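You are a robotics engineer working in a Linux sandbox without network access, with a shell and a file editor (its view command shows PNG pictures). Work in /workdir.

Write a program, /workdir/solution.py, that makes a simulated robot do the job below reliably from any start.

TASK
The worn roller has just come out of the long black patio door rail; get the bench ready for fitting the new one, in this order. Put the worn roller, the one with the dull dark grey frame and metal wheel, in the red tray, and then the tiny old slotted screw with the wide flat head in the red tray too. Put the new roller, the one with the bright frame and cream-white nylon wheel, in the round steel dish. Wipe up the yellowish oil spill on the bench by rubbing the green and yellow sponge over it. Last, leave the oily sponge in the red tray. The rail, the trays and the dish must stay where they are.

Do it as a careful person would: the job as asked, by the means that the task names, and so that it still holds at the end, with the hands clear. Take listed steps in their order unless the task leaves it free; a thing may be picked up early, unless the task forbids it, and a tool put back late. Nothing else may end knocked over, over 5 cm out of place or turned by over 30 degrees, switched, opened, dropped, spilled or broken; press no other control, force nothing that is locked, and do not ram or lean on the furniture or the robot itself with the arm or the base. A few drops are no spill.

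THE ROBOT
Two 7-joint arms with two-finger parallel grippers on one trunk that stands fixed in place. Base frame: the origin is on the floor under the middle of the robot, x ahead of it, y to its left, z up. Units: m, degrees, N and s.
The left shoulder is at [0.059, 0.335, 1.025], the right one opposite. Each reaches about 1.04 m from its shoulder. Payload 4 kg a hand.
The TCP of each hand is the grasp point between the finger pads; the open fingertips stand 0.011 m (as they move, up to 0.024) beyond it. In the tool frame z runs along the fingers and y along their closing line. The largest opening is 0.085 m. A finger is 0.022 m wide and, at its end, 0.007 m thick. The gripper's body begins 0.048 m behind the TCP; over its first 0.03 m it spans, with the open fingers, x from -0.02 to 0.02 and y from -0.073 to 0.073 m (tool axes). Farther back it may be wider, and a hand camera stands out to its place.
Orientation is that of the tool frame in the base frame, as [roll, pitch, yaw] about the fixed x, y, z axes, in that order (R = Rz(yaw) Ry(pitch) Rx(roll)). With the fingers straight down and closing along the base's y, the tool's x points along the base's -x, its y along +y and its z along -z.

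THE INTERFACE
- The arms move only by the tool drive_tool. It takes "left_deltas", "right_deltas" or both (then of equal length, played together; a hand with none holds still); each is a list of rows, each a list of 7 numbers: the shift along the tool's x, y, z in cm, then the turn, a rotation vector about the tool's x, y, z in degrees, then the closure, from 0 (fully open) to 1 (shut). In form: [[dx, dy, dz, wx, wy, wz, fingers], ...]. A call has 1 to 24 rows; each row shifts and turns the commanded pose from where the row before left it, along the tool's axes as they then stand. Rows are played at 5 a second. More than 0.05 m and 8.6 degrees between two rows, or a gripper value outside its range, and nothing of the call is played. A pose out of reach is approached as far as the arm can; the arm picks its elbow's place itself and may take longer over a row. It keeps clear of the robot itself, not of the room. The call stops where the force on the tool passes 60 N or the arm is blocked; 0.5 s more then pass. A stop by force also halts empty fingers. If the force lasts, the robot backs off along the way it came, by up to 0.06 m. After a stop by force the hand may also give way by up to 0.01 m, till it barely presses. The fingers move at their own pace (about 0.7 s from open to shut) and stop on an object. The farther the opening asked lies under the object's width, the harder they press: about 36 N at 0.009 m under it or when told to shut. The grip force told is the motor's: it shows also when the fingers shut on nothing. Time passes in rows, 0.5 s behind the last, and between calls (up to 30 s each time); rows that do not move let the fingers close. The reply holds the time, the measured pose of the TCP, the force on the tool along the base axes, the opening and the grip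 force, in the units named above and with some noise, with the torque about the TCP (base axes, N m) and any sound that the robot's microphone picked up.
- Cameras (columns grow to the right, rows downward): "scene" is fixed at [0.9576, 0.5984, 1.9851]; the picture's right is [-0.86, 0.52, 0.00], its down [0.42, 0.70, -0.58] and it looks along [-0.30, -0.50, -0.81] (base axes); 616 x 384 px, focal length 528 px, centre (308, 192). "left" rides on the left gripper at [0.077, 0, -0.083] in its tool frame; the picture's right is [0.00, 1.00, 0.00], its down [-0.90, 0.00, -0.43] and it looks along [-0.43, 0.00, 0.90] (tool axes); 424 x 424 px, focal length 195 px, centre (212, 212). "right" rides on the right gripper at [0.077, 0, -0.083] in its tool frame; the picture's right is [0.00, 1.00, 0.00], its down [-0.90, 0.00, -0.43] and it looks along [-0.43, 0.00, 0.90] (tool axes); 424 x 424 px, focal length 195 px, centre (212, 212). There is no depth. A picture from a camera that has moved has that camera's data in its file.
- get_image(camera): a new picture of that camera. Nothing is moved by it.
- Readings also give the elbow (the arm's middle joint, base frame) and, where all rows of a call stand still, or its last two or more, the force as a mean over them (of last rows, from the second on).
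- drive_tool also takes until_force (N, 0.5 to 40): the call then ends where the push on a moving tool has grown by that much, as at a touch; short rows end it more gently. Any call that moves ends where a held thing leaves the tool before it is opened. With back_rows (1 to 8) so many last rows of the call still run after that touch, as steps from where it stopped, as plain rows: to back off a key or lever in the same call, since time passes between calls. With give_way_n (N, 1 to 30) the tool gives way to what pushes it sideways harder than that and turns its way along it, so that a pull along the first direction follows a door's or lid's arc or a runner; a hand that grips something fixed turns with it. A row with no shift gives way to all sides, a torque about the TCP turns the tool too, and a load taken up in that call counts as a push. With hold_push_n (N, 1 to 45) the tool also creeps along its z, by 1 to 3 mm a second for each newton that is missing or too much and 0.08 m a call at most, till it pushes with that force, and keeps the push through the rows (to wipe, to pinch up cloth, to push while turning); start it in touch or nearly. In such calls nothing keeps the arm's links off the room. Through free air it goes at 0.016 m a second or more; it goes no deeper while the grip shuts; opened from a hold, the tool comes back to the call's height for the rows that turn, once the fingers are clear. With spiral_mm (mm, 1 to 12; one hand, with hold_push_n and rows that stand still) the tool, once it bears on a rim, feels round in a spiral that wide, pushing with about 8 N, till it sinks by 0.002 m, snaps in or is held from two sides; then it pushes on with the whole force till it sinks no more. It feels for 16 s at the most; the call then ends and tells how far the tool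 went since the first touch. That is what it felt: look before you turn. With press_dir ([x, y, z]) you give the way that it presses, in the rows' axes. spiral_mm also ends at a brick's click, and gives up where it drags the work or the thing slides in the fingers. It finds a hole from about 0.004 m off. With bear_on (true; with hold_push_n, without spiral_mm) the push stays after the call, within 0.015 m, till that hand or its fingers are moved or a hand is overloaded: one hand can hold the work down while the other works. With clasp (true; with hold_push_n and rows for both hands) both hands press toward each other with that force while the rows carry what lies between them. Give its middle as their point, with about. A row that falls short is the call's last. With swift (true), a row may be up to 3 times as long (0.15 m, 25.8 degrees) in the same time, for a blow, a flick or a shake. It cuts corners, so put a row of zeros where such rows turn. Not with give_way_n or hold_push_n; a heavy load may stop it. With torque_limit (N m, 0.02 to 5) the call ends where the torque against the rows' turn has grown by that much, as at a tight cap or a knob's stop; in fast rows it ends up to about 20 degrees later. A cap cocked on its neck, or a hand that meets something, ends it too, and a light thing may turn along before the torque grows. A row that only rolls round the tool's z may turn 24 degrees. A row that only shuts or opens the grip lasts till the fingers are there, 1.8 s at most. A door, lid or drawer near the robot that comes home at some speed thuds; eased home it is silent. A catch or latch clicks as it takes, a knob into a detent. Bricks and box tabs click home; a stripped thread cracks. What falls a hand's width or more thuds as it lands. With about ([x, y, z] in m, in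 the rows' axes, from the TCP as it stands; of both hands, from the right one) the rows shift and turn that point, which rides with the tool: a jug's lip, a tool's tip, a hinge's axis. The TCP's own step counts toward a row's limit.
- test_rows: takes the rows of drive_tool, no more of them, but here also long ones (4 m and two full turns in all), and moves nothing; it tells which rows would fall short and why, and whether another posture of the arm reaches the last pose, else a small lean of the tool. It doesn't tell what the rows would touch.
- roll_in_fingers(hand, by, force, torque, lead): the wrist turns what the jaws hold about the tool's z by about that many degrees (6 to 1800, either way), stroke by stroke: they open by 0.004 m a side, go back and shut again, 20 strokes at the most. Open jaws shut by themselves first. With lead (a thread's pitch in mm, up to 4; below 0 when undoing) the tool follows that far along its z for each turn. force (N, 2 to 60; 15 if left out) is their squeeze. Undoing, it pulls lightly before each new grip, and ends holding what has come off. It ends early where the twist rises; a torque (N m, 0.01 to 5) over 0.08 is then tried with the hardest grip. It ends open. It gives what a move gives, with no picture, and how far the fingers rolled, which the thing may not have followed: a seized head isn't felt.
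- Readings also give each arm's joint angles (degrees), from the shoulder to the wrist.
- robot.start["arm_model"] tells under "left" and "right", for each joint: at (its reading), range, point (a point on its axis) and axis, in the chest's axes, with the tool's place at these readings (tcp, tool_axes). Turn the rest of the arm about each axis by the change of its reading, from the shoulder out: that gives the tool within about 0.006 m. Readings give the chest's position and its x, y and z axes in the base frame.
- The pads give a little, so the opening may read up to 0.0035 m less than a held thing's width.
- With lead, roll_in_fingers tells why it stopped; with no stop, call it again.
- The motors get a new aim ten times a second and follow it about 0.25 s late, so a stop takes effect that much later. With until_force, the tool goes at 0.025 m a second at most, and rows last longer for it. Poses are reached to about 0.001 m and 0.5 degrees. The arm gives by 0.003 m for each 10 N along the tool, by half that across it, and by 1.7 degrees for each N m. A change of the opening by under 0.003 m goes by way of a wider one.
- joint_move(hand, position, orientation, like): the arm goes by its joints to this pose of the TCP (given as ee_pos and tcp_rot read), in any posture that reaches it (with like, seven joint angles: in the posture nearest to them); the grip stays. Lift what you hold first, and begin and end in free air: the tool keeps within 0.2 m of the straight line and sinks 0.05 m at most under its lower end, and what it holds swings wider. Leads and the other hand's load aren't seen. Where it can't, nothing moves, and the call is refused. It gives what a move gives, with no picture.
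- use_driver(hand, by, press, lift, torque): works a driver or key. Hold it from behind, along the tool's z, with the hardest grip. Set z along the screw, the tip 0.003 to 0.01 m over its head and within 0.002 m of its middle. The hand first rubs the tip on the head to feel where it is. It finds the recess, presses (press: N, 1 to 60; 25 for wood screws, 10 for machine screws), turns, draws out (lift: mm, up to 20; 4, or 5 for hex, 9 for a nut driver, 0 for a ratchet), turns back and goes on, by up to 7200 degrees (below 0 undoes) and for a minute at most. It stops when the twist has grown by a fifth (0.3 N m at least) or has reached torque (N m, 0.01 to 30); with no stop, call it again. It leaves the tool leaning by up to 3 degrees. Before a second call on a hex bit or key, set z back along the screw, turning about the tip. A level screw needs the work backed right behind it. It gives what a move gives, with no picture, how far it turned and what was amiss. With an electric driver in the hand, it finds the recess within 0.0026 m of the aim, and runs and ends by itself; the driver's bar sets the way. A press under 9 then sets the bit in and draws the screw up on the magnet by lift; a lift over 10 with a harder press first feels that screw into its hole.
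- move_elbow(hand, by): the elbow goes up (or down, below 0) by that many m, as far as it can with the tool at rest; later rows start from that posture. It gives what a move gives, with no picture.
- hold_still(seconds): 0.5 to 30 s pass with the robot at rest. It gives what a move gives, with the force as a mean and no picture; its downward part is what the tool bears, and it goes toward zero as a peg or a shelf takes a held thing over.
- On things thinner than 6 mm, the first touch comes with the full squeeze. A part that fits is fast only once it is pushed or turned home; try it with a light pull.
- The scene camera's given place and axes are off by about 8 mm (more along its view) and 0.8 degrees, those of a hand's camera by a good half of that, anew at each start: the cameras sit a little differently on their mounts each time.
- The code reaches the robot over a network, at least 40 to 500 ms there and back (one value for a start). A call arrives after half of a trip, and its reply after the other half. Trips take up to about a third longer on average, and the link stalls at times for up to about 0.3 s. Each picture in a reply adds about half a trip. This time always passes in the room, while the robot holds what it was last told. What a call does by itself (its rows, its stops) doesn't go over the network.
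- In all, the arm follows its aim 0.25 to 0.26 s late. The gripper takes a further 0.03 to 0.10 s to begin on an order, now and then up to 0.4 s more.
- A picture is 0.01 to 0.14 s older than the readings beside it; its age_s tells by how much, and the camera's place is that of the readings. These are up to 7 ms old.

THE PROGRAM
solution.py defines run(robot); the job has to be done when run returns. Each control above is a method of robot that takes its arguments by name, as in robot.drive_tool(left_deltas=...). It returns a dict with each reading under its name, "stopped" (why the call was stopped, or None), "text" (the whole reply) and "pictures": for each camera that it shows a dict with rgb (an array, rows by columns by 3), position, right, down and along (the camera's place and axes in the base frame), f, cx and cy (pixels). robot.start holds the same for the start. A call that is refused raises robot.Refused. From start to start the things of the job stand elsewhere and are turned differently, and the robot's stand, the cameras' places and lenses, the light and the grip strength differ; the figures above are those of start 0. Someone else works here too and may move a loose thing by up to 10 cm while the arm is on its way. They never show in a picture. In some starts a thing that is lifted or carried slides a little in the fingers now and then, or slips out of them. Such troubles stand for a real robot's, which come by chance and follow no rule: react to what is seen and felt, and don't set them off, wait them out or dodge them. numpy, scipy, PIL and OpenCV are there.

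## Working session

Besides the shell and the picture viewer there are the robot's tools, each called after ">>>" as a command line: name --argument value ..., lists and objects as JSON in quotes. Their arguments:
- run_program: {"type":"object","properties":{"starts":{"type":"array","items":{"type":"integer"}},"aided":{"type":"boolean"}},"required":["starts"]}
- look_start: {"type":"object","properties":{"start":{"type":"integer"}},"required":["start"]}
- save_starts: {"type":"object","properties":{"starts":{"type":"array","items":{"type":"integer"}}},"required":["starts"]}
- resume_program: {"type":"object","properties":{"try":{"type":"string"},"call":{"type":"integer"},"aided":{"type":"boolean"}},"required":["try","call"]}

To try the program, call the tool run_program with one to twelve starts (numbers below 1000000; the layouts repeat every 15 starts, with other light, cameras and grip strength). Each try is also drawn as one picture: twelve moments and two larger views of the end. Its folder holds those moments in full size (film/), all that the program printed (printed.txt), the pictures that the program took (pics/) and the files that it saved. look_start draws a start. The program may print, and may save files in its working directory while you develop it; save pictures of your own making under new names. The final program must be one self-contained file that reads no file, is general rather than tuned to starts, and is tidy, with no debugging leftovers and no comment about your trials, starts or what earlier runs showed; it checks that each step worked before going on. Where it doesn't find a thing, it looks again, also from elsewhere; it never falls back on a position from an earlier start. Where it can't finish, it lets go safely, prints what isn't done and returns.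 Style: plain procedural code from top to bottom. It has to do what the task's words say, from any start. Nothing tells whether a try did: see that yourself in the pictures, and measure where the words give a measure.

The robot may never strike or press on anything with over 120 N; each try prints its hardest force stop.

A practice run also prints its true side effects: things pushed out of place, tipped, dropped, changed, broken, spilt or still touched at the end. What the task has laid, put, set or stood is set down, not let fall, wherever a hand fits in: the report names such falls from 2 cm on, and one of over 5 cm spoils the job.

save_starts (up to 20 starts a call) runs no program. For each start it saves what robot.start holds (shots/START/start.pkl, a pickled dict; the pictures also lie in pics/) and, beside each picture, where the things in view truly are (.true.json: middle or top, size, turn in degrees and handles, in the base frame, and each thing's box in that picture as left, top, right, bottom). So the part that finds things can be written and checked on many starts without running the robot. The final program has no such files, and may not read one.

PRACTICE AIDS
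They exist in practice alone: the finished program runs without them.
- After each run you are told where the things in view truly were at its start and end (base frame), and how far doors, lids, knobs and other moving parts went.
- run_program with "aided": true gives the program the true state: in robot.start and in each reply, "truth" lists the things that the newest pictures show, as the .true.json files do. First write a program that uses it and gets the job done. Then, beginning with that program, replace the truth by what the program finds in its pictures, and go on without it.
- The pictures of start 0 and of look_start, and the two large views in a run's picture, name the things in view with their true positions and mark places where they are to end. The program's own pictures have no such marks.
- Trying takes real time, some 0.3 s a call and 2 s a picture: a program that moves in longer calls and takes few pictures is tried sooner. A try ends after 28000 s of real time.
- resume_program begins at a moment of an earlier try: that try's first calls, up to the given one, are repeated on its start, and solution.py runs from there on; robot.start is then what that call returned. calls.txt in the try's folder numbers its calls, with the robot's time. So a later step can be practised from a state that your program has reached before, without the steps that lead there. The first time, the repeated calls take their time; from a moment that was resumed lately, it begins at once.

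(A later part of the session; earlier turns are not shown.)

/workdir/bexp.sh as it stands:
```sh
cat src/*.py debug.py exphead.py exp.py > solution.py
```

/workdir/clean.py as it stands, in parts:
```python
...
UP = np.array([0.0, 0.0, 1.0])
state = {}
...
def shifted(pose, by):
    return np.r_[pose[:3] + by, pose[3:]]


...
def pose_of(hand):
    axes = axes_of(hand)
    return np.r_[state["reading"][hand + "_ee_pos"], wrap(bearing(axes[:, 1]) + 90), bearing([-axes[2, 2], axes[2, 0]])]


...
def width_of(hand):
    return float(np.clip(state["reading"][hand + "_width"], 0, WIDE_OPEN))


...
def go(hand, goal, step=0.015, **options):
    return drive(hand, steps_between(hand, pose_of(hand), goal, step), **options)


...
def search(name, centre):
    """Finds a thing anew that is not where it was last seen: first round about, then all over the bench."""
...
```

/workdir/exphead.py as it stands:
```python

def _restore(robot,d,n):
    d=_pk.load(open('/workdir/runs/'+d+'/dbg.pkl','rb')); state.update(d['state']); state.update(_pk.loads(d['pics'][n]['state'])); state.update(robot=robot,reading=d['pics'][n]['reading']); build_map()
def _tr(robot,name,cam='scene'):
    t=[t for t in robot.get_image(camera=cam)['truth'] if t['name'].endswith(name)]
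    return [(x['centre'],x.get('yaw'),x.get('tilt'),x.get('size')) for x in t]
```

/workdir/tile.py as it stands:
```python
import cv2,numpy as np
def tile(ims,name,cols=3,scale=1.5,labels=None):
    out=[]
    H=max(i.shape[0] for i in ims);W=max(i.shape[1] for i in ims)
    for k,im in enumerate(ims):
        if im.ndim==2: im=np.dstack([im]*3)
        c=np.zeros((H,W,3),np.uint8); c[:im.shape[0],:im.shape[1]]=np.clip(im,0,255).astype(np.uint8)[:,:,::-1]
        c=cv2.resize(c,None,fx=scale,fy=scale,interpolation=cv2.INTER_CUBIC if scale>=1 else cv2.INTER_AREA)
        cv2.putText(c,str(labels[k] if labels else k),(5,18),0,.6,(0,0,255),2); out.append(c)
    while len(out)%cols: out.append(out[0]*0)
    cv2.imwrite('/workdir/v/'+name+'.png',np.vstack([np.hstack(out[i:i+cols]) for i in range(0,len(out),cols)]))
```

View /workdir/v/o2.png

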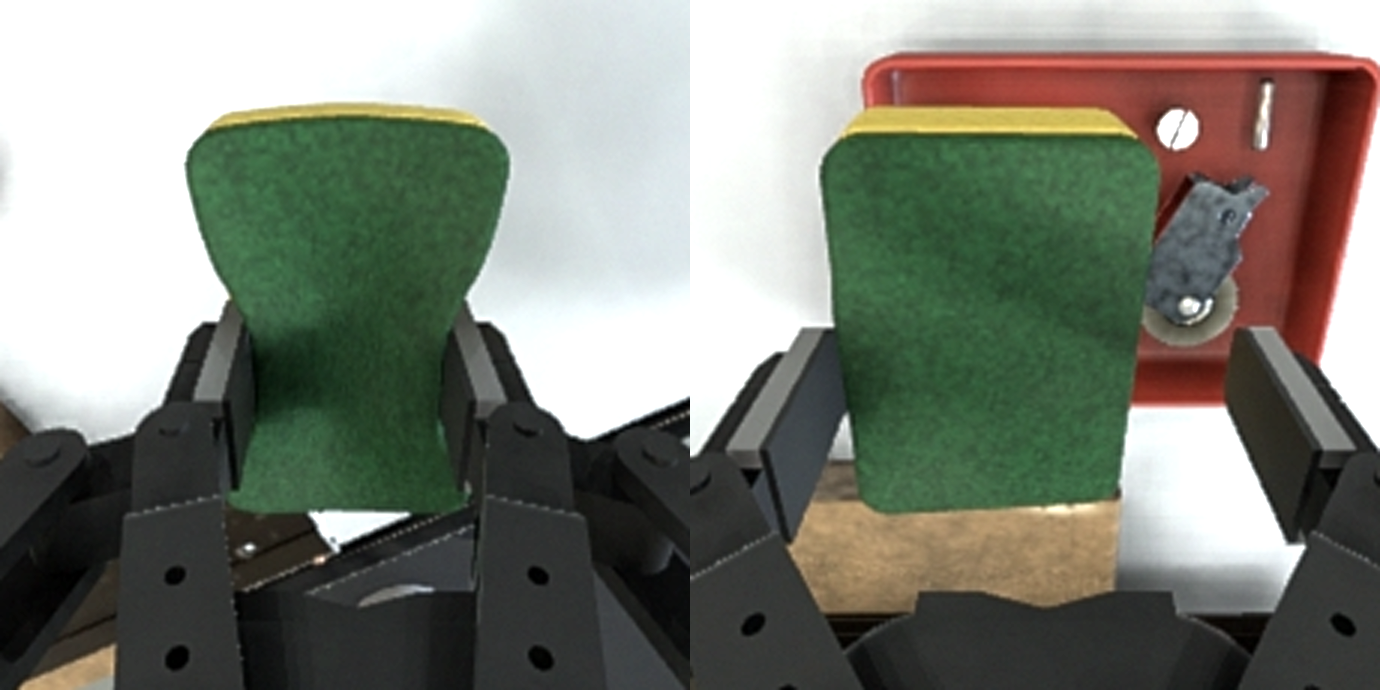

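```bash
cd /workdir; cat src/2_vision.py; cat debug.py
```

```text
# ---------------------------------------------------------------- pictures

def project(view, points):
    seen = (points - view["eye"].astype(points.dtype)) @ view["axes"].astype(points.dtype)
    return view["middle"].astype(points.dtype) + view["f"] * seen[..., :2] / np.maximum(seen[..., 2:], 0.005)


def rays(view, pixels):
    out = np.c_[(pixels - view["middle"]) / view["f"], np.ones(len(pixels))] @ view["axes"].T
    return out / np.linalg.norm(out, axis=1, keepdims=True)


def resample(image, pixels, border=cv2.BORDER_CONSTANT):
    return cv2.remap(image, pixels.astype(np.float32), None, cv2.INTER_LINEAR, borderMode=border)


def remount(view, error):
    """The view with its camera shifted and turned on its mount."""
    return dict(view, eye=view["eye"] + view["axes"] @ error[:3],
                axes=view["axes"] @ Rotation.from_rotvec(error[3:]).as_matrix())


def blanked(view, solids, margin):
    """The view without the pixels that these convex solids cover."""
    free = np.ones_like(view["free"])
    for solid in solids:
        ahead = solid[(solid - view["eye"]) @ view["axes"][:, 2] > 0.005]
        if len(ahead) > 2:
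            cv2.fillConvexPoly(free, cv2.convexHull(project(view, ahead).round().astype(np.int32)), 0)
    return dict(view, free=view["free"] * cv2.erode(free, np.ones((margin, margin), np.uint8)))


def without_things(views, *kept):
    """The views without the pixels of the known things, save those named."""
    solids = [skin for name, place in state["places"].items() if name not in kept for skin in skins(name, place, 0.02)]
    return [blanked(view, solids + scrap_skins(), 7) for view in views]


def scrap_skins():
    """What lay in the red tray from the start."""
    return [np.vstack([placed(state["places"]["red tray"], piece, z) for z in (FLOOR, SCRAP_HEIGHT)])
            for piece in state["scrap"]]


def beside_bench(rgb):
    """The colours as parts of the bare bench's colour; what is overexposed is taken to be colourless."""
    greys = rgb.reshape(-1, 3)[::7] + 1
    greys = greys[greys.min(1) >= 0.7 * greys.max(1)]
    sound = greys[greys.max(1) < 250]
    cast = np.median(sound[sound[:, 1] >= np.percentile(sound[:, 1], 70)], axis=0)
    parts = rgb * (cast[1] / cast / np.percentile(greys[:, 1], 85)).astype(np.float32)
    return np.where(rgb < 250, parts, parts.max(2, keepdims=True))


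def make_view(camera, picture, width=WIDE_OPEN, load=np.zeros((0, 3))):
    """A picture with its camera's true place, its colours relative to the bench, and what the hand leaves free."""
    light = np.log((beside_bench(np.asarray(picture["rgb"], np.float32)) + 0.05) / 1.05)
    view = dict(camera=camera, picture=picture, eye=np.array(picture["position"], float), f=float(picture["f"]),
                axes=np.array([picture["right"], picture["down"], picture["along"]], float).T,
                middle=np.array([picture["cx"], picture["cy"]]) - 0.5,
                light=light, free=np.ones(light.shape[:2], np.float32))
    if camera == "scene":
        return view
    error = state["mount"].get(camera, np.zeros(6))
    on_tool = remount(dict(view, eye=CAMERA_AT, axes=CAMERA_AXES), error)
    solids = [np.array([[x, *corner] for x in (first, last) for corner in outline])
              for first, last, outline in hand_parts(width)]
    free = blanked(on_tool, solids + [load], 11 if camera in state["mount"] else 35)["free"]
    return remount(dict(view, free=free), error)


def tone(view, kind):
    """How much each pixel has of the named colour."""
    light = view["light"]
    if kind == "light":
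        return light
    level, red, blue = light[..., 1], light[..., 0] - light[..., 1], light[..., 2] - light[..., 1]
    if kind == "red":
        return ramp(red, 0.24, 0.5) * ramp(blue, -0.45, -0.3)
    if kind == "green":
        return ramp(np.minimum(-red, -blue), 0.1, 0.3)
    if kind == "blue":
        return ramp(np.minimum(-red, blue), 0.06, 0.2)
    if kind == "dark":
        return ramp(-level, 0.4, 1.3) * ramp(-abs(red), -0.35, -0.2)
    if kind == "oil":
        return ramp(-blue, 0.04, 0.12) * ramp(blue, -0.4, -0.3) * ramp(-abs(red), -0.1, -0.05) * ramp(level, -0.8, -0.6)
    return np.maximum(ramp(np.hypot(red, blue), 0.1, 0.2), ramp(-level, 0.75, 1.05))       # not bench


def sight(view, pixels, cells=5):
    """1 where the view shows the grid's cells with some room round them, else 0."""
    return cv2.erode((resample(view["free"], pixels) > 0.99).astype(np.float32), np.ones((cells, cells), np.uint8))


def share(views, kind, grid):
    """For each point of the grid: its mean tone, and the number of views that show it."""
    total = count = 0
    for view in views:
        pixels = project(view, grid)
        seen = sight(view, pixels, 1)
        total, count = total + seen * resample(tone(view, kind), pixels), count + seen
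    return total / np.maximum(count, 1), count


def disc(radius):
    return cv2.getStructuringElement(cv2.MORPH_ELLIPSE, (2 * int(radius) + 1,) * 2)


def opened(mask, radius):
    """The mask without its parts that a disc of this radius (in cells) does not fit into."""
    return cv2.morphologyEx(mask.astype(np.uint8), cv2.MORPH_OPEN, disc(radius))


def peaks(score, grid, centre, radius):
    """The cells within the radius where the score peaks, the highest first."""
    near = np.linalg.norm(grid[..., :2] - centre[:2], axis=-1) <= radius
    rows, columns = np.nonzero(near & (score == ndimage.maximum_filter(score * near, 11)) & (score > 1e-4))
    return [(rows[k], columns[k]) for k in np.argsort(-score[rows, columns])]


def patches(mask, grid, least_cells):
    """The mask's connected patches as lists of points, the largest first."""
    _, labels, stats, _ = cv2.connectedComponentsWithStats(mask.astype(np.uint8))
    areas = stats[1:, cv2.CC_STAT_AREA]
    return [grid[labels == k + 1].astype(float) for k in np.argsort(-areas) if areas[k] >= least_cells]


# ---------------------------------------------------------------- how the cameras sit on their mounts

def landmarks(view, grid, cell):
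    """Features of the view as seen from straight above: points, descriptors and pixels."""
    pixels = project(view, grid)
    grey = np.clip(np.exp(resample(view["light"].mean(2), pixels)) * 200, 0, 255).astype(np.uint8)
    steep = np.linalg.norm(grid[..., :2] - view["eye"][:2], axis=-1) < 1.3 * (view["eye"][2] - grid[0, 0, 2])
    sift = cv2.SIFT_create(900, contrastThreshold=0.015)
    found = sift.detect(grey, (sight(view, pixels, 9) * steep).astype(np.uint8))
    keys = list({key.pt: cv2.KeyPoint(*key.pt, key.size, 0, key.response, key.octave)
                 for key in found if key.size < 14}.values())
    if len(keys) < 2:
        return None
    keys, descriptors = sift.compute(grey, keys)
    points = grid[0, 0] + np.c_[(np.array([key.pt for key in keys]) - 0.25) * cell, np.zeros(len(keys))]
    return points, descriptors, project(view, points)


def calibrate(views):
    """The mount errors with which the rays to the same features meet best."""
    marks = [landmarks(view, level_grid(view["eye"], 0.38, 0.001, state["bench"] + 0.01), 0.001) for view in views]
    pairs = []
    for i, j in zip(*np.triu_indices(len(views), 1)):
        if marks[i] is None or marks[j] is None:
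            continue
        (points_a, a, pixels_a), (points_b, b, pixels_b) = marks[i], marks[j]
        unlike = np.sqrt(np.maximum((a ** 2).sum(1)[:, None] + (b ** 2).sum(1) - 2 * a @ b.T, 0))
        unlike[np.linalg.norm(points_a[:, None] - points_b, axis=-1) > 0.06] = 1000
        best, ranked = unlike.argmin(1), np.sort(unlike, axis=1)
        sure = (unlike.argmin(0)[best] == np.arange(len(a))) & (ranked[:, 0] < np.minimum(240, 0.8 * ranked[:, 1]))
        if sure.any():
            pairs.append((i, j, pixels_a[sure], pixels_b[best[sure]]))
    spread = np.tile([0.004, 0.004, 0.008, 0.007, 0.007, 0.007], 2)

    def misses(errors, softness):
        fixed = [remount(view, errors.reshape(2, 6)[HANDS.index(view["camera"])]) for view in views]
        out = [errors / spread]
        for i, j, pixels_a, pixels_b in pairs:
            a, b, base = rays(fixed[i], pixels_a), rays(fixed[j], pixels_b), fixed[j]["eye"] - fixed[i]["eye"]
            across_a, across_b = np.cross(base, a), np.cross(base, b)
            miss = fixed[i]["f"] * (across_a * b).sum(1) / np.sqrt((across_a ** 2 + across_b ** 2).sum(1) + 1e-9)
            out.append(np.sign(miss) * np.sqrt(np.log1p((miss / softness) ** 2)))
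        return np.concatenate(out)

    errors = np.zeros(12)
    for softness in (4, 1.5, 0.6, 0.35):
        errors = least_squares(misses, errors, x_scale=spread, max_nfev=15, args=(softness,)).x
    return dict(zip(HANDS, errors.reshape(2, 6)))


# ---------------------------------------------------------------- finding things

def edge_field(views, kind, grid, cell):
    """The edges that the views show in the grid's plane, as complex numbers of twice their direction."""
    total = weights = 0
    for view in views:
        pixels = project(view, grid)
        distance = np.linalg.norm(grid - view["eye"].astype(np.float32), axis=-1)
        pixel = float(view["eye"][2] - grid[0, 0, 2]) * 1.1 / view["f"]
        image = cv2.GaussianBlur(tone(view, kind), (0, 0), max(0.6, 0.7 * cell / pixel))
        flat = np.atleast_3d(resample(image, pixels, cv2.BORDER_REPLICATE))
        slope = (np.gradient(flat, axis=0) - 1j * np.gradient(flat, axis=1)) * max(1.0, pixel / cell)
        strongest = cv2.dilate((abs(slope) ** 2).mean(2), np.ones((3, 3), np.uint8))
        faint = 0.025 if kind == "light" else 0.1
        weight = sight(view, pixels) / distance ** 3
        total, weights = total + weight * (slope ** 2).mean(2) / (strongest + faint ** 2), weights + weight
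    return (total / (weights + 1.0)).astype(np.complex64)


def outline_places(name, views, centre, radius, foot, count=1):
    """The places within the radius where the thing's outline and colour fit the views best, the best first."""
    shape = SHAPES[name]
    cell = shape["cell"] * (1.5 if radius > 0.2 else 1)
    points, directions = along_lines(shape["lines"], cell / 2)
    size = np.linalg.norm(points, axis=1).max()
    grid = level_grid(centre, radius + size + 3 * cell, cell, foot + shape["top"])
    field = edge_field(views, shape["tone"], grid, cell)
    if shape["tone"] != "light":
        body = (share(views, shape["tone"], grid)[0] > 0.5).astype(np.uint8)
        field *= cv2.dilate(cv2.erode(body, disc(0.006 / cell)), disc(0.024 / cell))

    def template(yaw, side):
        offsets = (points * [1, side]) @ spin(yaw)[:2, :2].T / cell
        return offsets, np.exp(-2j * (side * directions + np.radians(yaw))) / len(points)

    def misfit(guess, side):
        offsets, weights = template(np.degrees(guess[2] * cell / size), side)
        return -(ndimage.map_coordinates(field, (offsets + guess[:2]).T[::-1], order=1) * weights).real.sum()

    cells, padded = len(field), fft.next_fast_len(len(field))
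    spectrum = fft.fft2(ndimage.gaussian_filter(field, 0.6), (padded, padded))
    yaws = np.arange(0, max(shape["span"], 1), max(2.0, np.degrees(3 * cell / size)))
    turns = [(yaw, side) for yaw in yaws for side in ((1, -1) if "roller" in name else (1,))]
    best, which = np.full((cells, cells), -1.0, np.float32), np.zeros((cells, cells), int)
    for k, (yaw, side) in enumerate(turns):
        offsets, weights = template(yaw, side)
        kernel = np.zeros((padded, padded), np.complex64)
        np.add.at(kernel, tuple(np.round(-offsets).astype(int).T[::-1]), weights)
        score = fft.ifft2(spectrum * fft.fft2(kernel)).real[:cells, :cells]
        which[score > best] = k
        best = np.maximum(best, score)
    places = []
    for row, column in peaks(best, grid, centre, radius)[:count + 2]:
        yaw, side = turns[which[row, column]]
        guess = np.array([column, row, np.radians(yaw) * size / cell])
        fit = minimize(misfit, guess, (side,), "Nelder-Mead",
                       options=dict(initial_simplex=guess + np.eye(4, 3), xatol=0.03, fatol=0.001))
        places.append(dict(at=np.r_[grid[0, 0, :2] + fit.x[:2] * cell, foot], side=side, score=-fit.fun,
                           yaw=wrap(np.degrees(fit.x[2] * cell / size)) if shape["span"] else 0.0))
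    return sorted(places, key=lambda place: -place["score"])[:count]


def dark_bars(views):
    """Long dark patches as wide as the rail, the darkest first, as (the end toward the work, the direction)."""
    grid = level_grid(state["centre"], 0.6, 0.003, state["bench"] + RAIL_TOP - 0.012)
    dark, count = share(views, "dark", grid)
    bars = []
    for least in (0.85, 0.7, 0.55, 0.4, 0.25):
        for patch in patches(opened((dark > least) & (count > 1), 6), grid, 600):
            middle = patch[:, :2].mean(0)
            along, across = np.linalg.svd(patch[:, :2] - middle, full_matrices=False)[2]
            along = along * np.sign(along @ (middle - state["centre"][:2]))
            if abs(np.ptp(patch[:, :2] @ across) - RAIL_WIDTH) < 0.02 and np.ptp(patch[:, :2] @ along) > 0.18:
                bars.append((middle + along * ((patch[:, :2] - middle) @ along).min(), along))
    return bars


def find_rail(views):
    """The rail's free end, and how far beside the rail the bench's dark front edge runs."""
    gains = [(tone(view, "dark") - 0.25) * view["free"] for view in views]

    def as_place(guess):
        return dict(at=np.r_[guess[:2] / 1000, state["bench"]], yaw=guess[2] / 5, side=1)

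    def misfit(guess):
        solids = skins("rail", as_place(guess), 0.05)
        return -sum((gain * (1 - blanked(view, solids, 1)["free"])).sum() for gain, view in zip(gains, views))

    fits = []
    for end, along in dark_bars(views)[:2]:
        guess = np.r_[(end - 0.04 * along) * 1000, bearing(along) * 5]          # the worn roller hides the very end
        for stride in (8, -6, 4):
            guess = minimize(misfit, guess, method="Nelder-Mead",
                             options=dict(initial_simplex=guess + stride * np.eye(4, 3), xatol=0.3, fatol=5)).x
        fits.append(guess)
    if not fits:
        return None
    rail = as_place(min(fits, key=misfit))
    rail["at"] = placed(rail, [-0.002, 0])[0]                                   # the sawn end is bright
    offsets = np.arange(0.05, 0.3, 0.002)
    lines = np.array([placed(rail, np.c_[np.linspace(-0.35, -0.05, 30), np.full(30, y)]) for y in offsets])
    trim = share(views, "dark", lines)[0].mean(1) > 0.6
    return dict(rail, edge=offsets[trim.argmax() if trim.any() else -1])


def on_bench(points, margin=0.004):
    rail = state["places"]["rail"]
    return local(rail, points)[..., 1] < rail["edge"] - margin


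def specks(views, centre, radius, height):
    """Small marks with plain ground all round them, as (strength, point), the strongest first."""
    grid = level_grid(centre, radius + 0.025, 0.001, height)
    inner, ring = disc(8) / disc(8).sum(), disc(19) - np.pad(disc(17), 2)
    total = weights = 0
    for view in views:
        pixels = project(view, grid)
        other = (resample(tone(view, "other"), pixels) > 0.5).astype(np.uint8)
        _, labels, stats, _ = cv2.connectedComponentsWithStats(other)
        other[stats[labels, cv2.CC_STAT_AREA] < 180] = 0
        plain = sight(view, pixels) * (1 - cv2.dilate(other, disc(4))) * on_bench(grid)
        grey = resample(view["light"].mean(2), pixels)
        ground = cv2.GaussianBlur(grey * plain, (0, 0), 3) / (cv2.GaussianBlur(plain, (0, 0), 3) + 1e-4)
        detail = np.minimum(abs(cv2.GaussianBlur(grey, (0, 0), 0.7) - ground), 0.15) * plain
        cover = cv2.filter2D(plain, -1, inner)
        inside = cv2.filter2D(detail, -1, inner) / (cover + 0.01)
        around = cv2.dilate(cv2.GaussianBlur(detail, (0, 0), 2.5), ring)
        weight = ramp(cover, 0.4, 0.9) / np.linalg.norm(grid - view["eye"].astype(np.float32), axis=-1) ** 3
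        total, weights = total + weight * (inside - 0.7 * around), weights + weight
    strength = total / (weights + 15)
    return [(strength[peak], grid[peak].astype(float)) for peak in peaks(strength, grid, centre, radius)[:12]]


def stands_alone(view, clear_view, point):
    """1 if the view shows a small mark here that joins on to nothing, -1 if it shows part of something larger, else 0."""
    grid = level_grid(point, 0.03, 0.001, point[2])
    pixels, distance = project(view, grid), np.linalg.norm(grid - point, axis=-1)
    grey = resample(view["light"].mean(2), pixels, cv2.BORDER_REPLICATE)
    detail = abs(cv2.GaussianBlur(grey, (0, 0), 0.7) - cv2.GaussianBlur(grey, (0, 0), 2))
    detail *= sight(clear_view, pixels, 11) * on_bench(grid, 0.014)
    distinct = detail > max(0.022, 0.2 * detail[distance < 0.007].max())
    labels = cv2.connectedComponents(cv2.dilate(distinct.astype(np.uint8), disc(1)))[1]
    mark = np.isin(labels, labels[(distance < 0.005) & (labels > 0)])
    if distance[mark].max(initial=0) > 0.022:
        return -1
    return int(mark.any() and sight(view, pixels, 11)[mark].all())


def lone_specks(views, centre, radius):
    """The specks within this circle that are not the tip of some tool, as (strength, point), the strongest first."""
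    clear_views = without_things(views, "screw")

    def alone(point):
        return radius < 0.02 or sum(stands_alone(view, clear_view, point) / np.linalg.norm(view["eye"] - point) ** 3
                                    for view, clear_view in zip(views, clear_views)) > 0

    return [(strength, point) for strength, point in specks(clear_views, centre, radius, state["bench"] + 0.01)
            if strength > 0.011 and not state["clutter"][map_mask(point[None], 0.006)].max() > 0.002 and alone(point)]


def oil_patches(views, centre, radius, least_area):
    """Yellowish patches that lie flat on the bench, the largest first."""
    grid = level_grid(centre, radius, 0.002, state["bench"])
    oil = opened(share(views, "oil", grid)[0] > 0.55, np.sqrt(least_area) / 0.006)
    return patches(oil, grid, least_area / 0.002 ** 2)


def lumps_in_tray(views):
    """The patches of the red tray's floor that something covers, the largest first."""
    tray = state["places"]["red tray"]
    grid = level_grid(tray["at"], 0.1, 0.001, state["bench"] + FLOOR + 0.003)
    inside = (abs(local(tray, grid)[..., :2]) < TRAY_SIZE / 2 - 0.008).all(-1)

    def shows_tray(view):
        red, count = share([view], "red", grid)
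        return red[inside].sum() >= 0.7 * count[inside].sum()

    red, count = share(filter(shows_tray, views), "red", grid)
    return patches(opened(inside & (red < 0.5) & (count > 0), 1), grid, 30)


def roller_colours(views, place):
    """How light, how red and how yellow a roller's frame (first row) and its wheel are; None if they are hidden."""
    parts = np.vstack([circle(0.006, -0.015, 0.005), circle(0.006, 0.002, 0.004)]), circle(0.0135, -0.0208, -0.0096, 140, 320)
    colours = []
    for part in parts:
        pixels = [project(view, placed(place, part, 0.012)[None]) for view in views]
        seen = np.vstack([resample(view["light"], at)[sight(view, at, 1) > 0] for view, at in zip(views, pixels)])
        if not len(seen):
            return None
        red, level, blue = seen.T
        colours.append(np.median([level, red - level, level - blue], axis=1))
    return np.array(colours)


def looks_like(name, views, place):
    """Whether the colours at this place are that roller's; the new one is far lighter than the worn one."""
    colours = roller_colours(views, place)
    if colours is None:
        return place["score"] > 0.3
    lightness = (colours[:, 0].mean() + 0.38) * (1 if name == "new roller" else -1)
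    return abs(colours[:, 1:] - ROLLER_HUES[name]).max() < 0.095 and lightness > (0.0 if len(views) > 2 else -0.25)


def ground_heights(centre, radius):
    """The heights at which a thing may lie within this circle."""
    along, across, _ = local(state["places"]["rail"], centre)
    by_rail = along > -radius and abs(across) < radius + 0.06
    return state["bench"] + np.array([0, RAIL_GAP, RAIL_TOP] if by_rail else [0])


def container_at(point):
    places = state["places"]
    if (abs(local(places["red tray"], point)[:2]) < TRAY_SIZE / 2).all():
        return "red tray"
    return "dish" if apart(places["dish"]["at"], point) < 0.07 else "bench"


def spot(name, views, centre, radius):
    """The thing's place within this circle, or None if the views do not show it there."""
    if name == "screw":
        return spot_screw(views, centre, radius)
    views = without_things(views, name, "rail", "red tray", "dish")
    feet = ground_heights(centre, radius) if name in GRIPS else [state["bench"]]
    found = [place for foot in feet for place in outline_places(name, views, centre, radius, foot, 4)]
    for place in sorted(found, key=lambda place: -place["score"]):
        along, across, height = local(state["places"]["rail"], place["at"])
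        borne = height < 0.01 or (along > 0 and abs(across) < (0.035 if height > 0.04 else 0.1))
        if place["score"] < SHAPES[name]["least"] or not borne or not on_bench(place["at"]):
            continue
        if name in ROLLER_HUES and not looks_like(name, views, place):
            continue
        if name in GRIPS and container_at(place["at"]) != "bench":
            place = (outline_places(name, views, place["at"], 0.008, state["bench"] + FLOOR) or [place])[0]
        return place
    return None


def spot_screw(views, centre, radius):
    """A speck with a slotted round head, or else a distinct one, as a fallen screw hides its slot."""
    found = lone_specks(views, centre, radius)
    found += [(1.0, lump.mean(0)) for lump in lumps_in_tray(without_things(views, "screw", "red tray"))
              if len(lump) < 450 and apart(lump.mean(0), centre) < radius]
    fallen = []
    for strength, point in found:
        foot = state["bench"] + FLOOR * (container_at(point) != "bench")
        clear_views = without_things(views, "screw", container_at(point))
        for place in outline_places("screw", clear_views, point, 0.008, foot):
            if place["score"] > SHAPES["screw"]["least"]:
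                return place
        if strength > 0.024 and not state["clutter"][map_mask(point[None], 0.006)].any():
            if container_at(point) == "bench":
                point = next((low for _, low in specks(clear_views, point, 0.01, foot + 0.004)), point)
            fallen.append(dict(at=np.r_[point[:2], foot], yaw=0.0, side=1, score=0.0))
    return next(iter(fallen), None)




# ---- development wrapper
import pickle as _pk, time as _t, traceback as _tb
_L=[]; _F=[None]; _D=[0]
def _fmt(x):
    if isinstance(x,np.ndarray): return np.array2string(x,precision=4,suppress_small=True,max_line_width=300) if x.size<9 else f'<{x.shape}>'
    if isinstance(x,dict):
        if 'light' in x: return 'v%s'%x['picture'].get('n','')
        return '{'+' '.join(f'{k}={_fmt(v)}' for k,v in x.items())+'}'
    if isinstance(x,(list,tuple)): return '['+','.join(_fmt(v) for v in x[:5])+']'
    if isinstance(x,(float,np.floating)): return f'{x:.4g}'
    return str(x)
def _log(*a):
    _F[0].write('  '*_D[0]+' '.join(a)+'\n'); _F[0].flush()
def _trace(n,pre):
    f=globals()[n]
    def g(*a,**k):
        if pre: _log('>',n,*map(_fmt,a))
        _D[0]+=1; t=_t.time()
        try: r=f(*a,**k)
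        finally: _D[0]-=1
        _log('<',n,*([] if pre else map(_fmt,a)),'=>',_fmt(r),'(%.1fs)'%(_t.time()-t) if _t.time()-t>3 else '')
        if n=='find_things': _log('   places',_fmt(state['places']),_fmt(state.get('specks')))
        return r
    globals()[n]=g
for _n in 'spot specks plan_grip guess_bench_height feel_bench find_things brightness travel oil_left oil_patches plan_drag lump'.split():
    if _n in globals(): _trace(_n,False)
for _n in 'search identify_screw close_on pick_up set_down deliver look_after move_to wipe rub drag_nearer sweep_under_rail sweep recover lift note_place check_container'.split():
    if _n in globals(): _trace(_n,True)
class _R:
    def __init__(s,r): s.r=r; s.start=r.start; s.Refused=r.Refused; s.n=0
    def get_image(s,camera):
        o=s.r.get_image(camera=camera); s.n+=1; p=o['pictures'][camera]
        p.update(n=len(_L),cam=camera,truth=o.get('truth'),call=s.n)
        if camera!='scene': p.update(width=width_of(camera),load=load_of(camera),pose=pose_of(camera))
        p['state']=_pk.dumps({k:v for k,v in state.items() if k not in('robot','map','reading','clutter','survey')})
        p['reading']={k:v for k,v in state['reading'].items() if k!='pictures'}
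        _L.append(p); _log(f'#{s.n} pic v{p["n"]}',camera); return o
    def __getattr__(s,name):
        def f(**k):
            o=getattr(s.r,name)(**k); s.n+=1
            h='left' if 'left_deltas' in k else 'right' if 'right_deltas' in k else state['working']
            if h+'_ee_pos' in o:
                _log(f'#{s.n}',name[:5],h,str(len(k.get(h+'_deltas',[]))),' '.join(f'{a}={b}' for a,b in k.items() if a in('until_force','hold_push_n')),'t',str(o['time']),str(o[h+'_ee_pos']),'F',str(o[h+'_wrist_force']),'w',str(o[h+'_width']),'g',str(o[h+'_grasp_force']),str(o['stopped'] or '')[:110],*[f'{a}:{b}' for a,b in o.items() if 'sound' in a or 'heard' in a])
            return o
        return f
_run=run
def run(robot):
    _L.clear(); _F[0]=open('trace.txt','w'); _D[0]=0
    try: _run(_R(robot))
    except Exception: print(_tb.format_exc()[-900:])
    finally:
        _pk.dump(dict(pics=_L,state={k:v for k,v in state.items() if k not in('robot','map','reading','survey')}),open('dbg.pkl','wb')); _F[0].close()
```

```bash
cd /workdir; cat > exp.py <<'E'
def run(robot):
    _restore(robot,'032_start151',28)
    state['reading']=robot.start; state['held']=None; state['opening']['left']=0.069
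    h='left'
    print('start',pose_of(h),width_of(h),_tr(robot,'sponge','left'))
    top=pose_of(h)
    print(robot.hold_still(seconds=1.0)['left_wrist_force'])
    go(h,shifted(top,-0.058*UP),0.006,until_force=3)
    print('down',pose_of(h),state['reading']['left_wrist_force'],_tr(robot,'sponge','left'))
    low=pose_of(h)
    go(h,shifted(low,0.02*UP),0.006)
    print('up2',pose_of(h),_tr(robot,'sponge','left'))
    go(h,shifted(low,-0.004*UP),0.004,until_force=3)
    print('pressed',pose_of(h),state['reading']['left_wrist_force'],_tr(robot,'sponge','left'))
    go(h,shifted(low,0.02*UP),0.006)
    print('up2',pose_of(h),_tr(robot,'sponge','left'))
E
sh bexp.sh
```

```text
(no output)
```

>>> resume_program --try "032_start151" --call 129 --aided true

```text
start 151: the program ran to its end; ended at 302 s after 10 calls; force stops 0; side effects: none; picture: runs/033_start151/film.png
truly, at the start (base frame, m): worn door roller middle [0.307, 0.495, 0.918], turned -25.0 degrees; red scrap tray middle [0.396, 0.707, 0.875], turned -45.0 degrees; old slotted screw middle [0.319, 0.665, 0.868], turned -155.0 degrees; new nylon roller middle [0.768, 0.679, 0.867], turned -18.0 degrees; parts dish middle [0.532, 0.271, 0.882], turned -179.0 degrees; sponge middle [0.53, 0.63, 0.876]; worn wheel at the rail's vice end middle [0.285, 0.496, 0.918], turned to 0.0 degrees (shut 0.0, open 360.0); deck board offcut middle [0.215, 0.617, 0.872], turned -45.0 degrees; driver chuck middle [0.659, 0.124, 0.885], turned to -0.0 degrees (shut 0.0, open 360.0); torque collar middle [0.677, 0.103, 0.885], turned to 80.0 degrees (shut 0.0, open 240.0); direction switch middle [0.69, 0.045, 0.885], slid to 0.014 (shut 0.0, open 0.014)
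truly, at the end (base frame, m): worn door roller middle [0.416, 0.683, 0.871], turned 16.0 degrees; red scrap tray middle [0.396, 0.707, 0.875], turned -45.0 degrees; old slotted screw middle [0.436, 0.72, 0.872], turned -154.0 degrees; new nylon roller middle [0.543, 0.277, 0.871], turned -1.0 degrees; parts dish middle [0.532, 0.271, 0.882], turned -179.0 degrees; sponge middle [0.379, 0.73, 0.88]; worn wheel at the rail's vice end middle [0.399, 0.668, 0.871], turned to 3.5 degrees (shut 0.0, open 360.0); old hollow rivet middle [0.46, 0.7, 0.866], turned -45.0 degrees; deck board offcut middle [0.215, 0.617, 0.872], turned -45.0 degrees; blue parts tray middle [0.622, 0.7, 0.868], turned 45.0 degrees; felt wax block middle [0.332, 1.04, 0.874], turned -41.0 degrees; patio door rail middle [0.041, 0.777, 0.898], turned -45.0 degrees; pliers handle middle [0.733, 0.83, 0.864], turned to 11.0 degrees (shut 0.0, open 26.0); slip-joint pliers middle [0.741, 0.804, 0.866], turned 45.0 degrees
truly, parts that move: worn wheel at the rail's vice end turns from 0 (shut) to 360 (open) degrees: 0 at the start, 0 to 3.5 on the way, 3.5 at the end; driver chuck turns from 0 (shut) to 360 (open) degrees: -0 at the start, -0 to -0 on the way, -0 at the end; torque collar turns from 0 (shut) to 240 (open) degrees: 80 at the start, 80 to 80 on the way, 80 at the end; direction switch slides from 0 (shut) to 14 (open) mm: 14 at the start, 14 to 14 on the way, 14 at the end; driver trigger slides from 0 (shut) to 8 (open) mm: -0 at the start, -0 to -0 on the way, -0 at the end; orange front battery latch turns from 0 (shut) to 7 (open) degrees: -0 at the start, -0 to -0 on the way, -0 at the end; pliers handle turns from 0 (shut) to 26 (open) degrees: 11 at the start, 11 to 11 on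 the way, 11 at the end; nylon roller wheel turns from 0 (shut) to 360 (open) degrees: -0 at the start, -0 to 2.6 on the way, 2.6 at the end
start [ 0.3776      0.725       0.9624     44.9933726   3.80000577] 0.0688 [([0.379, 0.73, 0.933], None, None, None)]
[-0.1, 0.0, 0.1]
down [ 0.3775  0.7258  0.9042 45.      3.8   ] [0.0, 0.5, 0.7] [([0.379, 0.73, 0.88], None, None, None)]
up2 [ 0.3781  0.7247  0.9248 45.      3.9   ] [([0.379, 0.73, 0.895], None, None, None)]
pressed [ 0.3767      0.7264      0.9008     45.0066274   3.80000577] [-0.1, -0.2, 1.1] [([0.379, 0.73, 0.88], None, None, None)]
up2 [ 0.3767  0.7259  0.9247 45.      3.8   ] [([0.379, 0.73, 0.88], None, None, None)]
```

```bash
cd /workdir; cat > exp.py <<'E'
def run(robot):
    _restore(robot,'032_start151',28)
    state['reading']=robot.start; state['held']=None; state['opening']['left']=0.069
    h='left'
    low=pose_of(h)
    print('start',pose_of(h),width_of(h),_tr(robot,'sponge','left'))
    go(h,shifted(low,0.02*UP),0.006)
    print('up2',pose_of(h),_tr(robot,'sponge','left'))
    robot.hold_still(seconds=20.0)
    print('waited',pose_of(h),_tr(robot,'sponge','left'))
    go(h,low,0.006)
    go(h,low+[0,0,0,4,0]);go(h,low+[0,0,0,-4,0]);go(h,low)
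    print('twisted',pose_of(h),state['reading']['left_wrist_force'],_tr(robot,'sponge','left'))
    go(h,shifted(low,0.02*UP),0.006)
    print('up2',pose_of(h),_tr(robot,'sponge','left'))
    go(h,shifted(low,-0.004*UP),0.004,until_force=3)
    print('pressed',pose_of(h),state['reading']['left_wrist_force'],_tr(robot,'sponge','left'))
    go(h,shifted(low,0.02*UP),0.006)
    print('up2',pose_of(h),_tr(robot,'sponge','left'))
E
sh bexp.sh
```

```text
(no output)
```

>>> resume_program --try "032_start151" --call 128 --aided true

```text
start 151: the program ran to its end; ended at 322 s after 16 calls; force stops 0; side effects: none; picture: runs/034_start151/film.png
truly, at the start (base frame, m): worn door roller middle [0.307, 0.495, 0.918], turned -25.0 degrees; red scrap tray middle [0.396, 0.707, 0.875], turned -45.0 degrees; old slotted screw middle [0.319, 0.665, 0.868], turned -155.0 degrees; new nylon roller middle [0.768, 0.679, 0.867], turned -18.0 degrees; parts dish middle [0.532, 0.271, 0.882], turned -179.0 degrees; sponge middle [0.53, 0.63, 0.876]; worn wheel at the rail's vice end middle [0.285, 0.496, 0.918], turned to 0.0 degrees (shut 0.0, open 360.0); deck board offcut middle [0.215, 0.617, 0.872], turned -45.0 degrees; driver chuck middle [0.659, 0.124, 0.885], turned to -0.0 degrees (shut 0.0, open 360.0); torque collar middle [0.677, 0.103, 0.885], turned to 80.0 degrees (shut 0.0, open 240.0); direction switch middle [0.69, 0.045, 0.885], slid to 0.014 (shut 0.0, open 0.014)
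truly, at the end (base frame, m): worn door roller middle [0.416, 0.682, 0.871], turned 17.0 degrees; red scrap tray middle [0.396, 0.707, 0.875], turned -45.0 degrees; old slotted screw middle [0.436, 0.72, 0.872], turned -154.0 degrees; new nylon roller middle [0.543, 0.277, 0.871], turned -1.0 degrees; parts dish middle [0.532, 0.271, 0.882], turned -179.0 degrees; sponge middle [0.382, 0.731, 0.88]; worn wheel at the rail's vice end middle [0.399, 0.667, 0.871], turned to 3.5 degrees (shut 0.0, open 360.0); old hollow rivet middle [0.46, 0.7, 0.866], turned -45.0 degrees; deck board offcut middle [0.215, 0.617, 0.872], turned -45.0 degrees; blue parts tray middle [0.622, 0.7, 0.868], turned 45.0 degrees; felt wax block middle [0.332, 1.04, 0.874], turned -41.0 degrees; patio door rail middle [0.041, 0.777, 0.898], turned -45.0 degrees; pliers handle middle [0.733, 0.83, 0.864], turned to 11.0 degrees (shut 0.0, open 26.0); slip-joint pliers middle [0.741, 0.804, 0.866], turned 45.0 degrees
truly, parts that move: worn wheel at the rail's vice end turns from 0 (shut) to 360 (open) degrees: 0 at the start, 0 to 3.5 on the way, 3.5 at the end; driver chuck turns from 0 (shut) to 360 (open) degrees: -0 at the start, -0 to -0 on the way, -0 at the end; torque collar turns from 0 (shut) to 240 (open) degrees: 80 at the start, 80 to 80 on the way, 80 at the end; direction switch slides from 0 (shut) to 14 (open) mm: 14 at the start, 14 to 14 on the way, 14 at the end; driver trigger slides from 0 (shut) to 8 (open) mm: -0 at the start, -0 to -0 on the way, -0 at the end; orange front battery latch turns from 0 (shut) to 7 (open) degrees: -0 at the start, -0 to -0 on the way, -0 at the end; pliers handle turns from 0 (shut) to 26 (open) degrees: 11 at the start, 11 to 11 on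 the way, 11 at the end; nylon roller wheel turns from 0 (shut) to 360 (open) degrees: -0 at the start, -0 to 2.6 on the way, 2.6 at the end
start [ 0.3772  0.7246  0.9035 45.      3.8   ] 0.0689 [([0.379, 0.729, 0.88], None, None, None)]
up2 [ 0.3772      0.7245      0.924      44.9933726   3.80000577] [([0.379, 0.734, 0.889], None, None, None)]
waited [ 0.3772      0.7245      0.924      44.9933726   3.80000577] [([0.379, 0.734, 0.889], None, None, None)]
twisted [ 0.3766      0.7236      0.903      45.30645324  3.70000562] [0.2, 0.2, 0.0] [([0.382, 0.73, 0.88], None, None, None)]
up2 [ 0.3774      0.7257      0.9241     44.70645324  3.70000562] [([0.382, 0.73, 0.88], None, None, None)]
pressed [ 0.3775      0.7246      0.8988     45.25918934  3.90021319] [-0.6, 0.9, 0.7] [([0.382, 0.731, 0.88], None, None, None)]
up2 [ 0.3775      0.7241      0.9241     44.7066274   3.80000577] [([0.382, 0.731, 0.88], None, None, None)]
```

```bash
cd /workdir; cat dbg.py | head -60; for d in runs/028* runs/03[012]*; do echo -n "$d: "; python - $d <<'E'
import sys,re
L=open(sys.argv[1]+'/trace.txt').read().split('\n')
i=max(k for k,l in enumerate(L) if '> look_after sponge' in l) if any('> look_after sponge' in l for l in L) else None
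if i is None: print(); sys.exit()
o=[]
for l in L[i:]:
    m=re.search(r'< spot (sponge|worn roller|new roller|screw) \[(v\d+)\].*\] ([\d.]+) => (None|.*score=([\d.]+))',l)
    if m and (m[1]=='sponge' or l.startswith('<')): o.append(f'{m[1][:4]}:{m[5] and round(float(m[5]),2)}')
print(' '.join(o))
E
done; ls runs/033_start151/pics runs/034_start151/pics | grep png | tail -30
```

```text
import pickle,glob,sys,time
from clean import *
import clean
from tile import tile
np.set_printoptions(precision=4,suppress=True,linewidth=200)
def rundir(r): return sorted(glob.glob(f'/workdir/runs/{r}' if '_' in str(r) else f'/workdir/runs/*_start{r}'))[-1]
_C={}
def D(r):
    if r not in _C: _C.clear(); _C[r]=pickle.load(open(rundir(r)+'/dbg.pkl','rb'))
    return _C[r]
def V(r,n,restore=True):
    d=D(r); p=d['pics'][n]
    if restore:
        state.update(d['state']); m=state['mount']; state.update(pickle.loads(p['state'])); state['mount']=m; state['reading']=p['reading']; state['map']=None
    return make_view(p['cam'],p,p.get('width',0.085),p.get('load',np.zeros((0,3))))
def show(r,ns,cols=4,scale=1,mask=False):
    ims=[]
    for n in ns:
        v=V(r,n); im=v['picture']['rgb'].copy()
        if mask: im[cv2.morphologyEx(v['free'],cv2.MORPH_GRADIENT,np.ones((2,2)))>0]=(0,255,0)
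        ims.append(im)
    tile(ims,'o1',cols,scale,list(ns))
if __name__=='__main__':
    ns=[int(x) for x in sys.argv[2:]]; show(sys.argv[1],ns,min(4,len(ns)),1 if len(ns)<=8 else 0.8,True)
def allruns(first=16): return [r.split('/')[-1] for r in sorted(glob.glob('/workdir/runs/*_start*')) if int(r.split('/')[-1][:3])>=first and glob.glob(r+'/dbg.pkl') and 'guess_bench' in open(r+'/trace.txt').read()]
def truth(r,n,key):
    ps=D(r)['pics']
    for p in [ps[n]]+ps[:n][::-1]+ps[n:]:
        for t in p['truth'] or []:
            if key in t['name']: return np.array(t['centre'])
def pmap(f,xs):
    import multiprocessing as mp; cv2.setNumThreads(1)
    with mp.Pool(int(__import__('os').cpu_count() and len(__import__('os').sched_getaffinity(0)))) as P: return P.map(f,xs,1)
runs/028_start130: spon:0.47 spon:0.48 worn:0.36 new :0.5
runs/028_start133: spon:0.5 spon:0.55 worn:0.54 new :0.45
runs/028_start135: spon:0.41 spon:0.47 worn:0.36 new :0.48
runs/028_start136: spon:0.4 spon:0.44 worn:0.48 new :0.47
runs/028_start137: spon:0.41 spon:0.47 worn:0.37 new :0.48
runs/028_start138: spon:0.42 spon:0.51 worn:0.48 new :0.47
runs/028_start139: spon:0.42 spon:0.5 worn:0.52 new :0.5
runs/028_start140: spon:0.36 spon:0.42 worn:0.35 new :0.41
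runs/028_start141: spon:0.46 spon:0.54 worn:0.54 new :0.51
runs/028_start142: spon:0.4 spon:0.44 worn:0.35 new :0.42
runs/030_start143: spon:0.43 new :0.5 spon:0.46 worn:0.49 scre:0.54
runs/030_start144: spon:0.41 new :0.48 spon:0.46 worn:0.37 scre:0.59
runs/030_start145: spon:0.41 new :0.45 spon:0.45 worn:0.34 scre:0.51
runs/030_start146: spon:0.48 new :0.49 spon:0.52 worn:0.49 scre:0.51
runs/030_start147: spon:0.43 new :None new :None spon:0.44 worn:0.35 scre:0.63
runs/030_start149: spon:0.48 new :0.48 spon:0.47 worn:0.37 scre:0.66
runs/031_start148: spon:0.43 new :0.47 spon:0.48 worn:0.46 scre:0.0
runs/031_start156: 
runs/031_start163: spon:0.37 new :0.48 spon:0.42 worn:0.44 scre:0.29
runs/031_start171: spon:0.42 new :0.53 spon:0.48 worn:0.5 scre:0.0
runs/031_start178: spon:0.44 new :0.44 spon:0.47 worn:0.5 scre:0.0
runs/031_start186: spon:0.45 new :0.52 spon:0.48 worn:0.53 scre:0.0
runs/032_start150: spon:0.42 new :0.48 spon:0.45 worn:0.32 worn:0.32 scre:0.58
runs/032_start151: spon:0.31 new :0.51 spon:None spon:None worn:0.46 scre:0.61
runs/032_start152: spon:0.46 new :0.49 spon:0.52 worn:0.37 scre:0.59
runs/032_start153: spon:0.48 new :0.49 spon:0.48 worn:0.34 scre:0.53
runs/032_start154: spon:0.41 new :0.4 spon:0.48 worn:0.55 scre:0.56
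runs/032_start155: spon:0.49 new :0.49 spon:0.52 worn:0.36 scre:0.65
runs/032_start156: spon:0.45 new :0.53 spon:0.44 worn:0.34 worn:0.34 scre:0.29
runs/032_start157: spon:0.42 new :0.4 spon:0.46 worn:None worn:None scre:0.5
runs/032_start158: spon:0.43 new :0.47 spon:0.49 worn:0.53 scre:0.65
runs/032_start159: spon:0.44 new :0.51 spon:0.51 worn:0.53 scre:0.61
runs/032_start161: spon:0.4 new :0.47 spon:0.47 worn:0.5 scre:0.53
runs/032_start162: spon:0.43 new :0.43 spon:0.51 worn:0.35 scre:0.61
159_left.png
162_left.png
164_left.png
167_left.png
169_left.png
158_left.png
160_left.png
163_left.png
168_left.png
170_left.png
172_left.png
174_left.png
```

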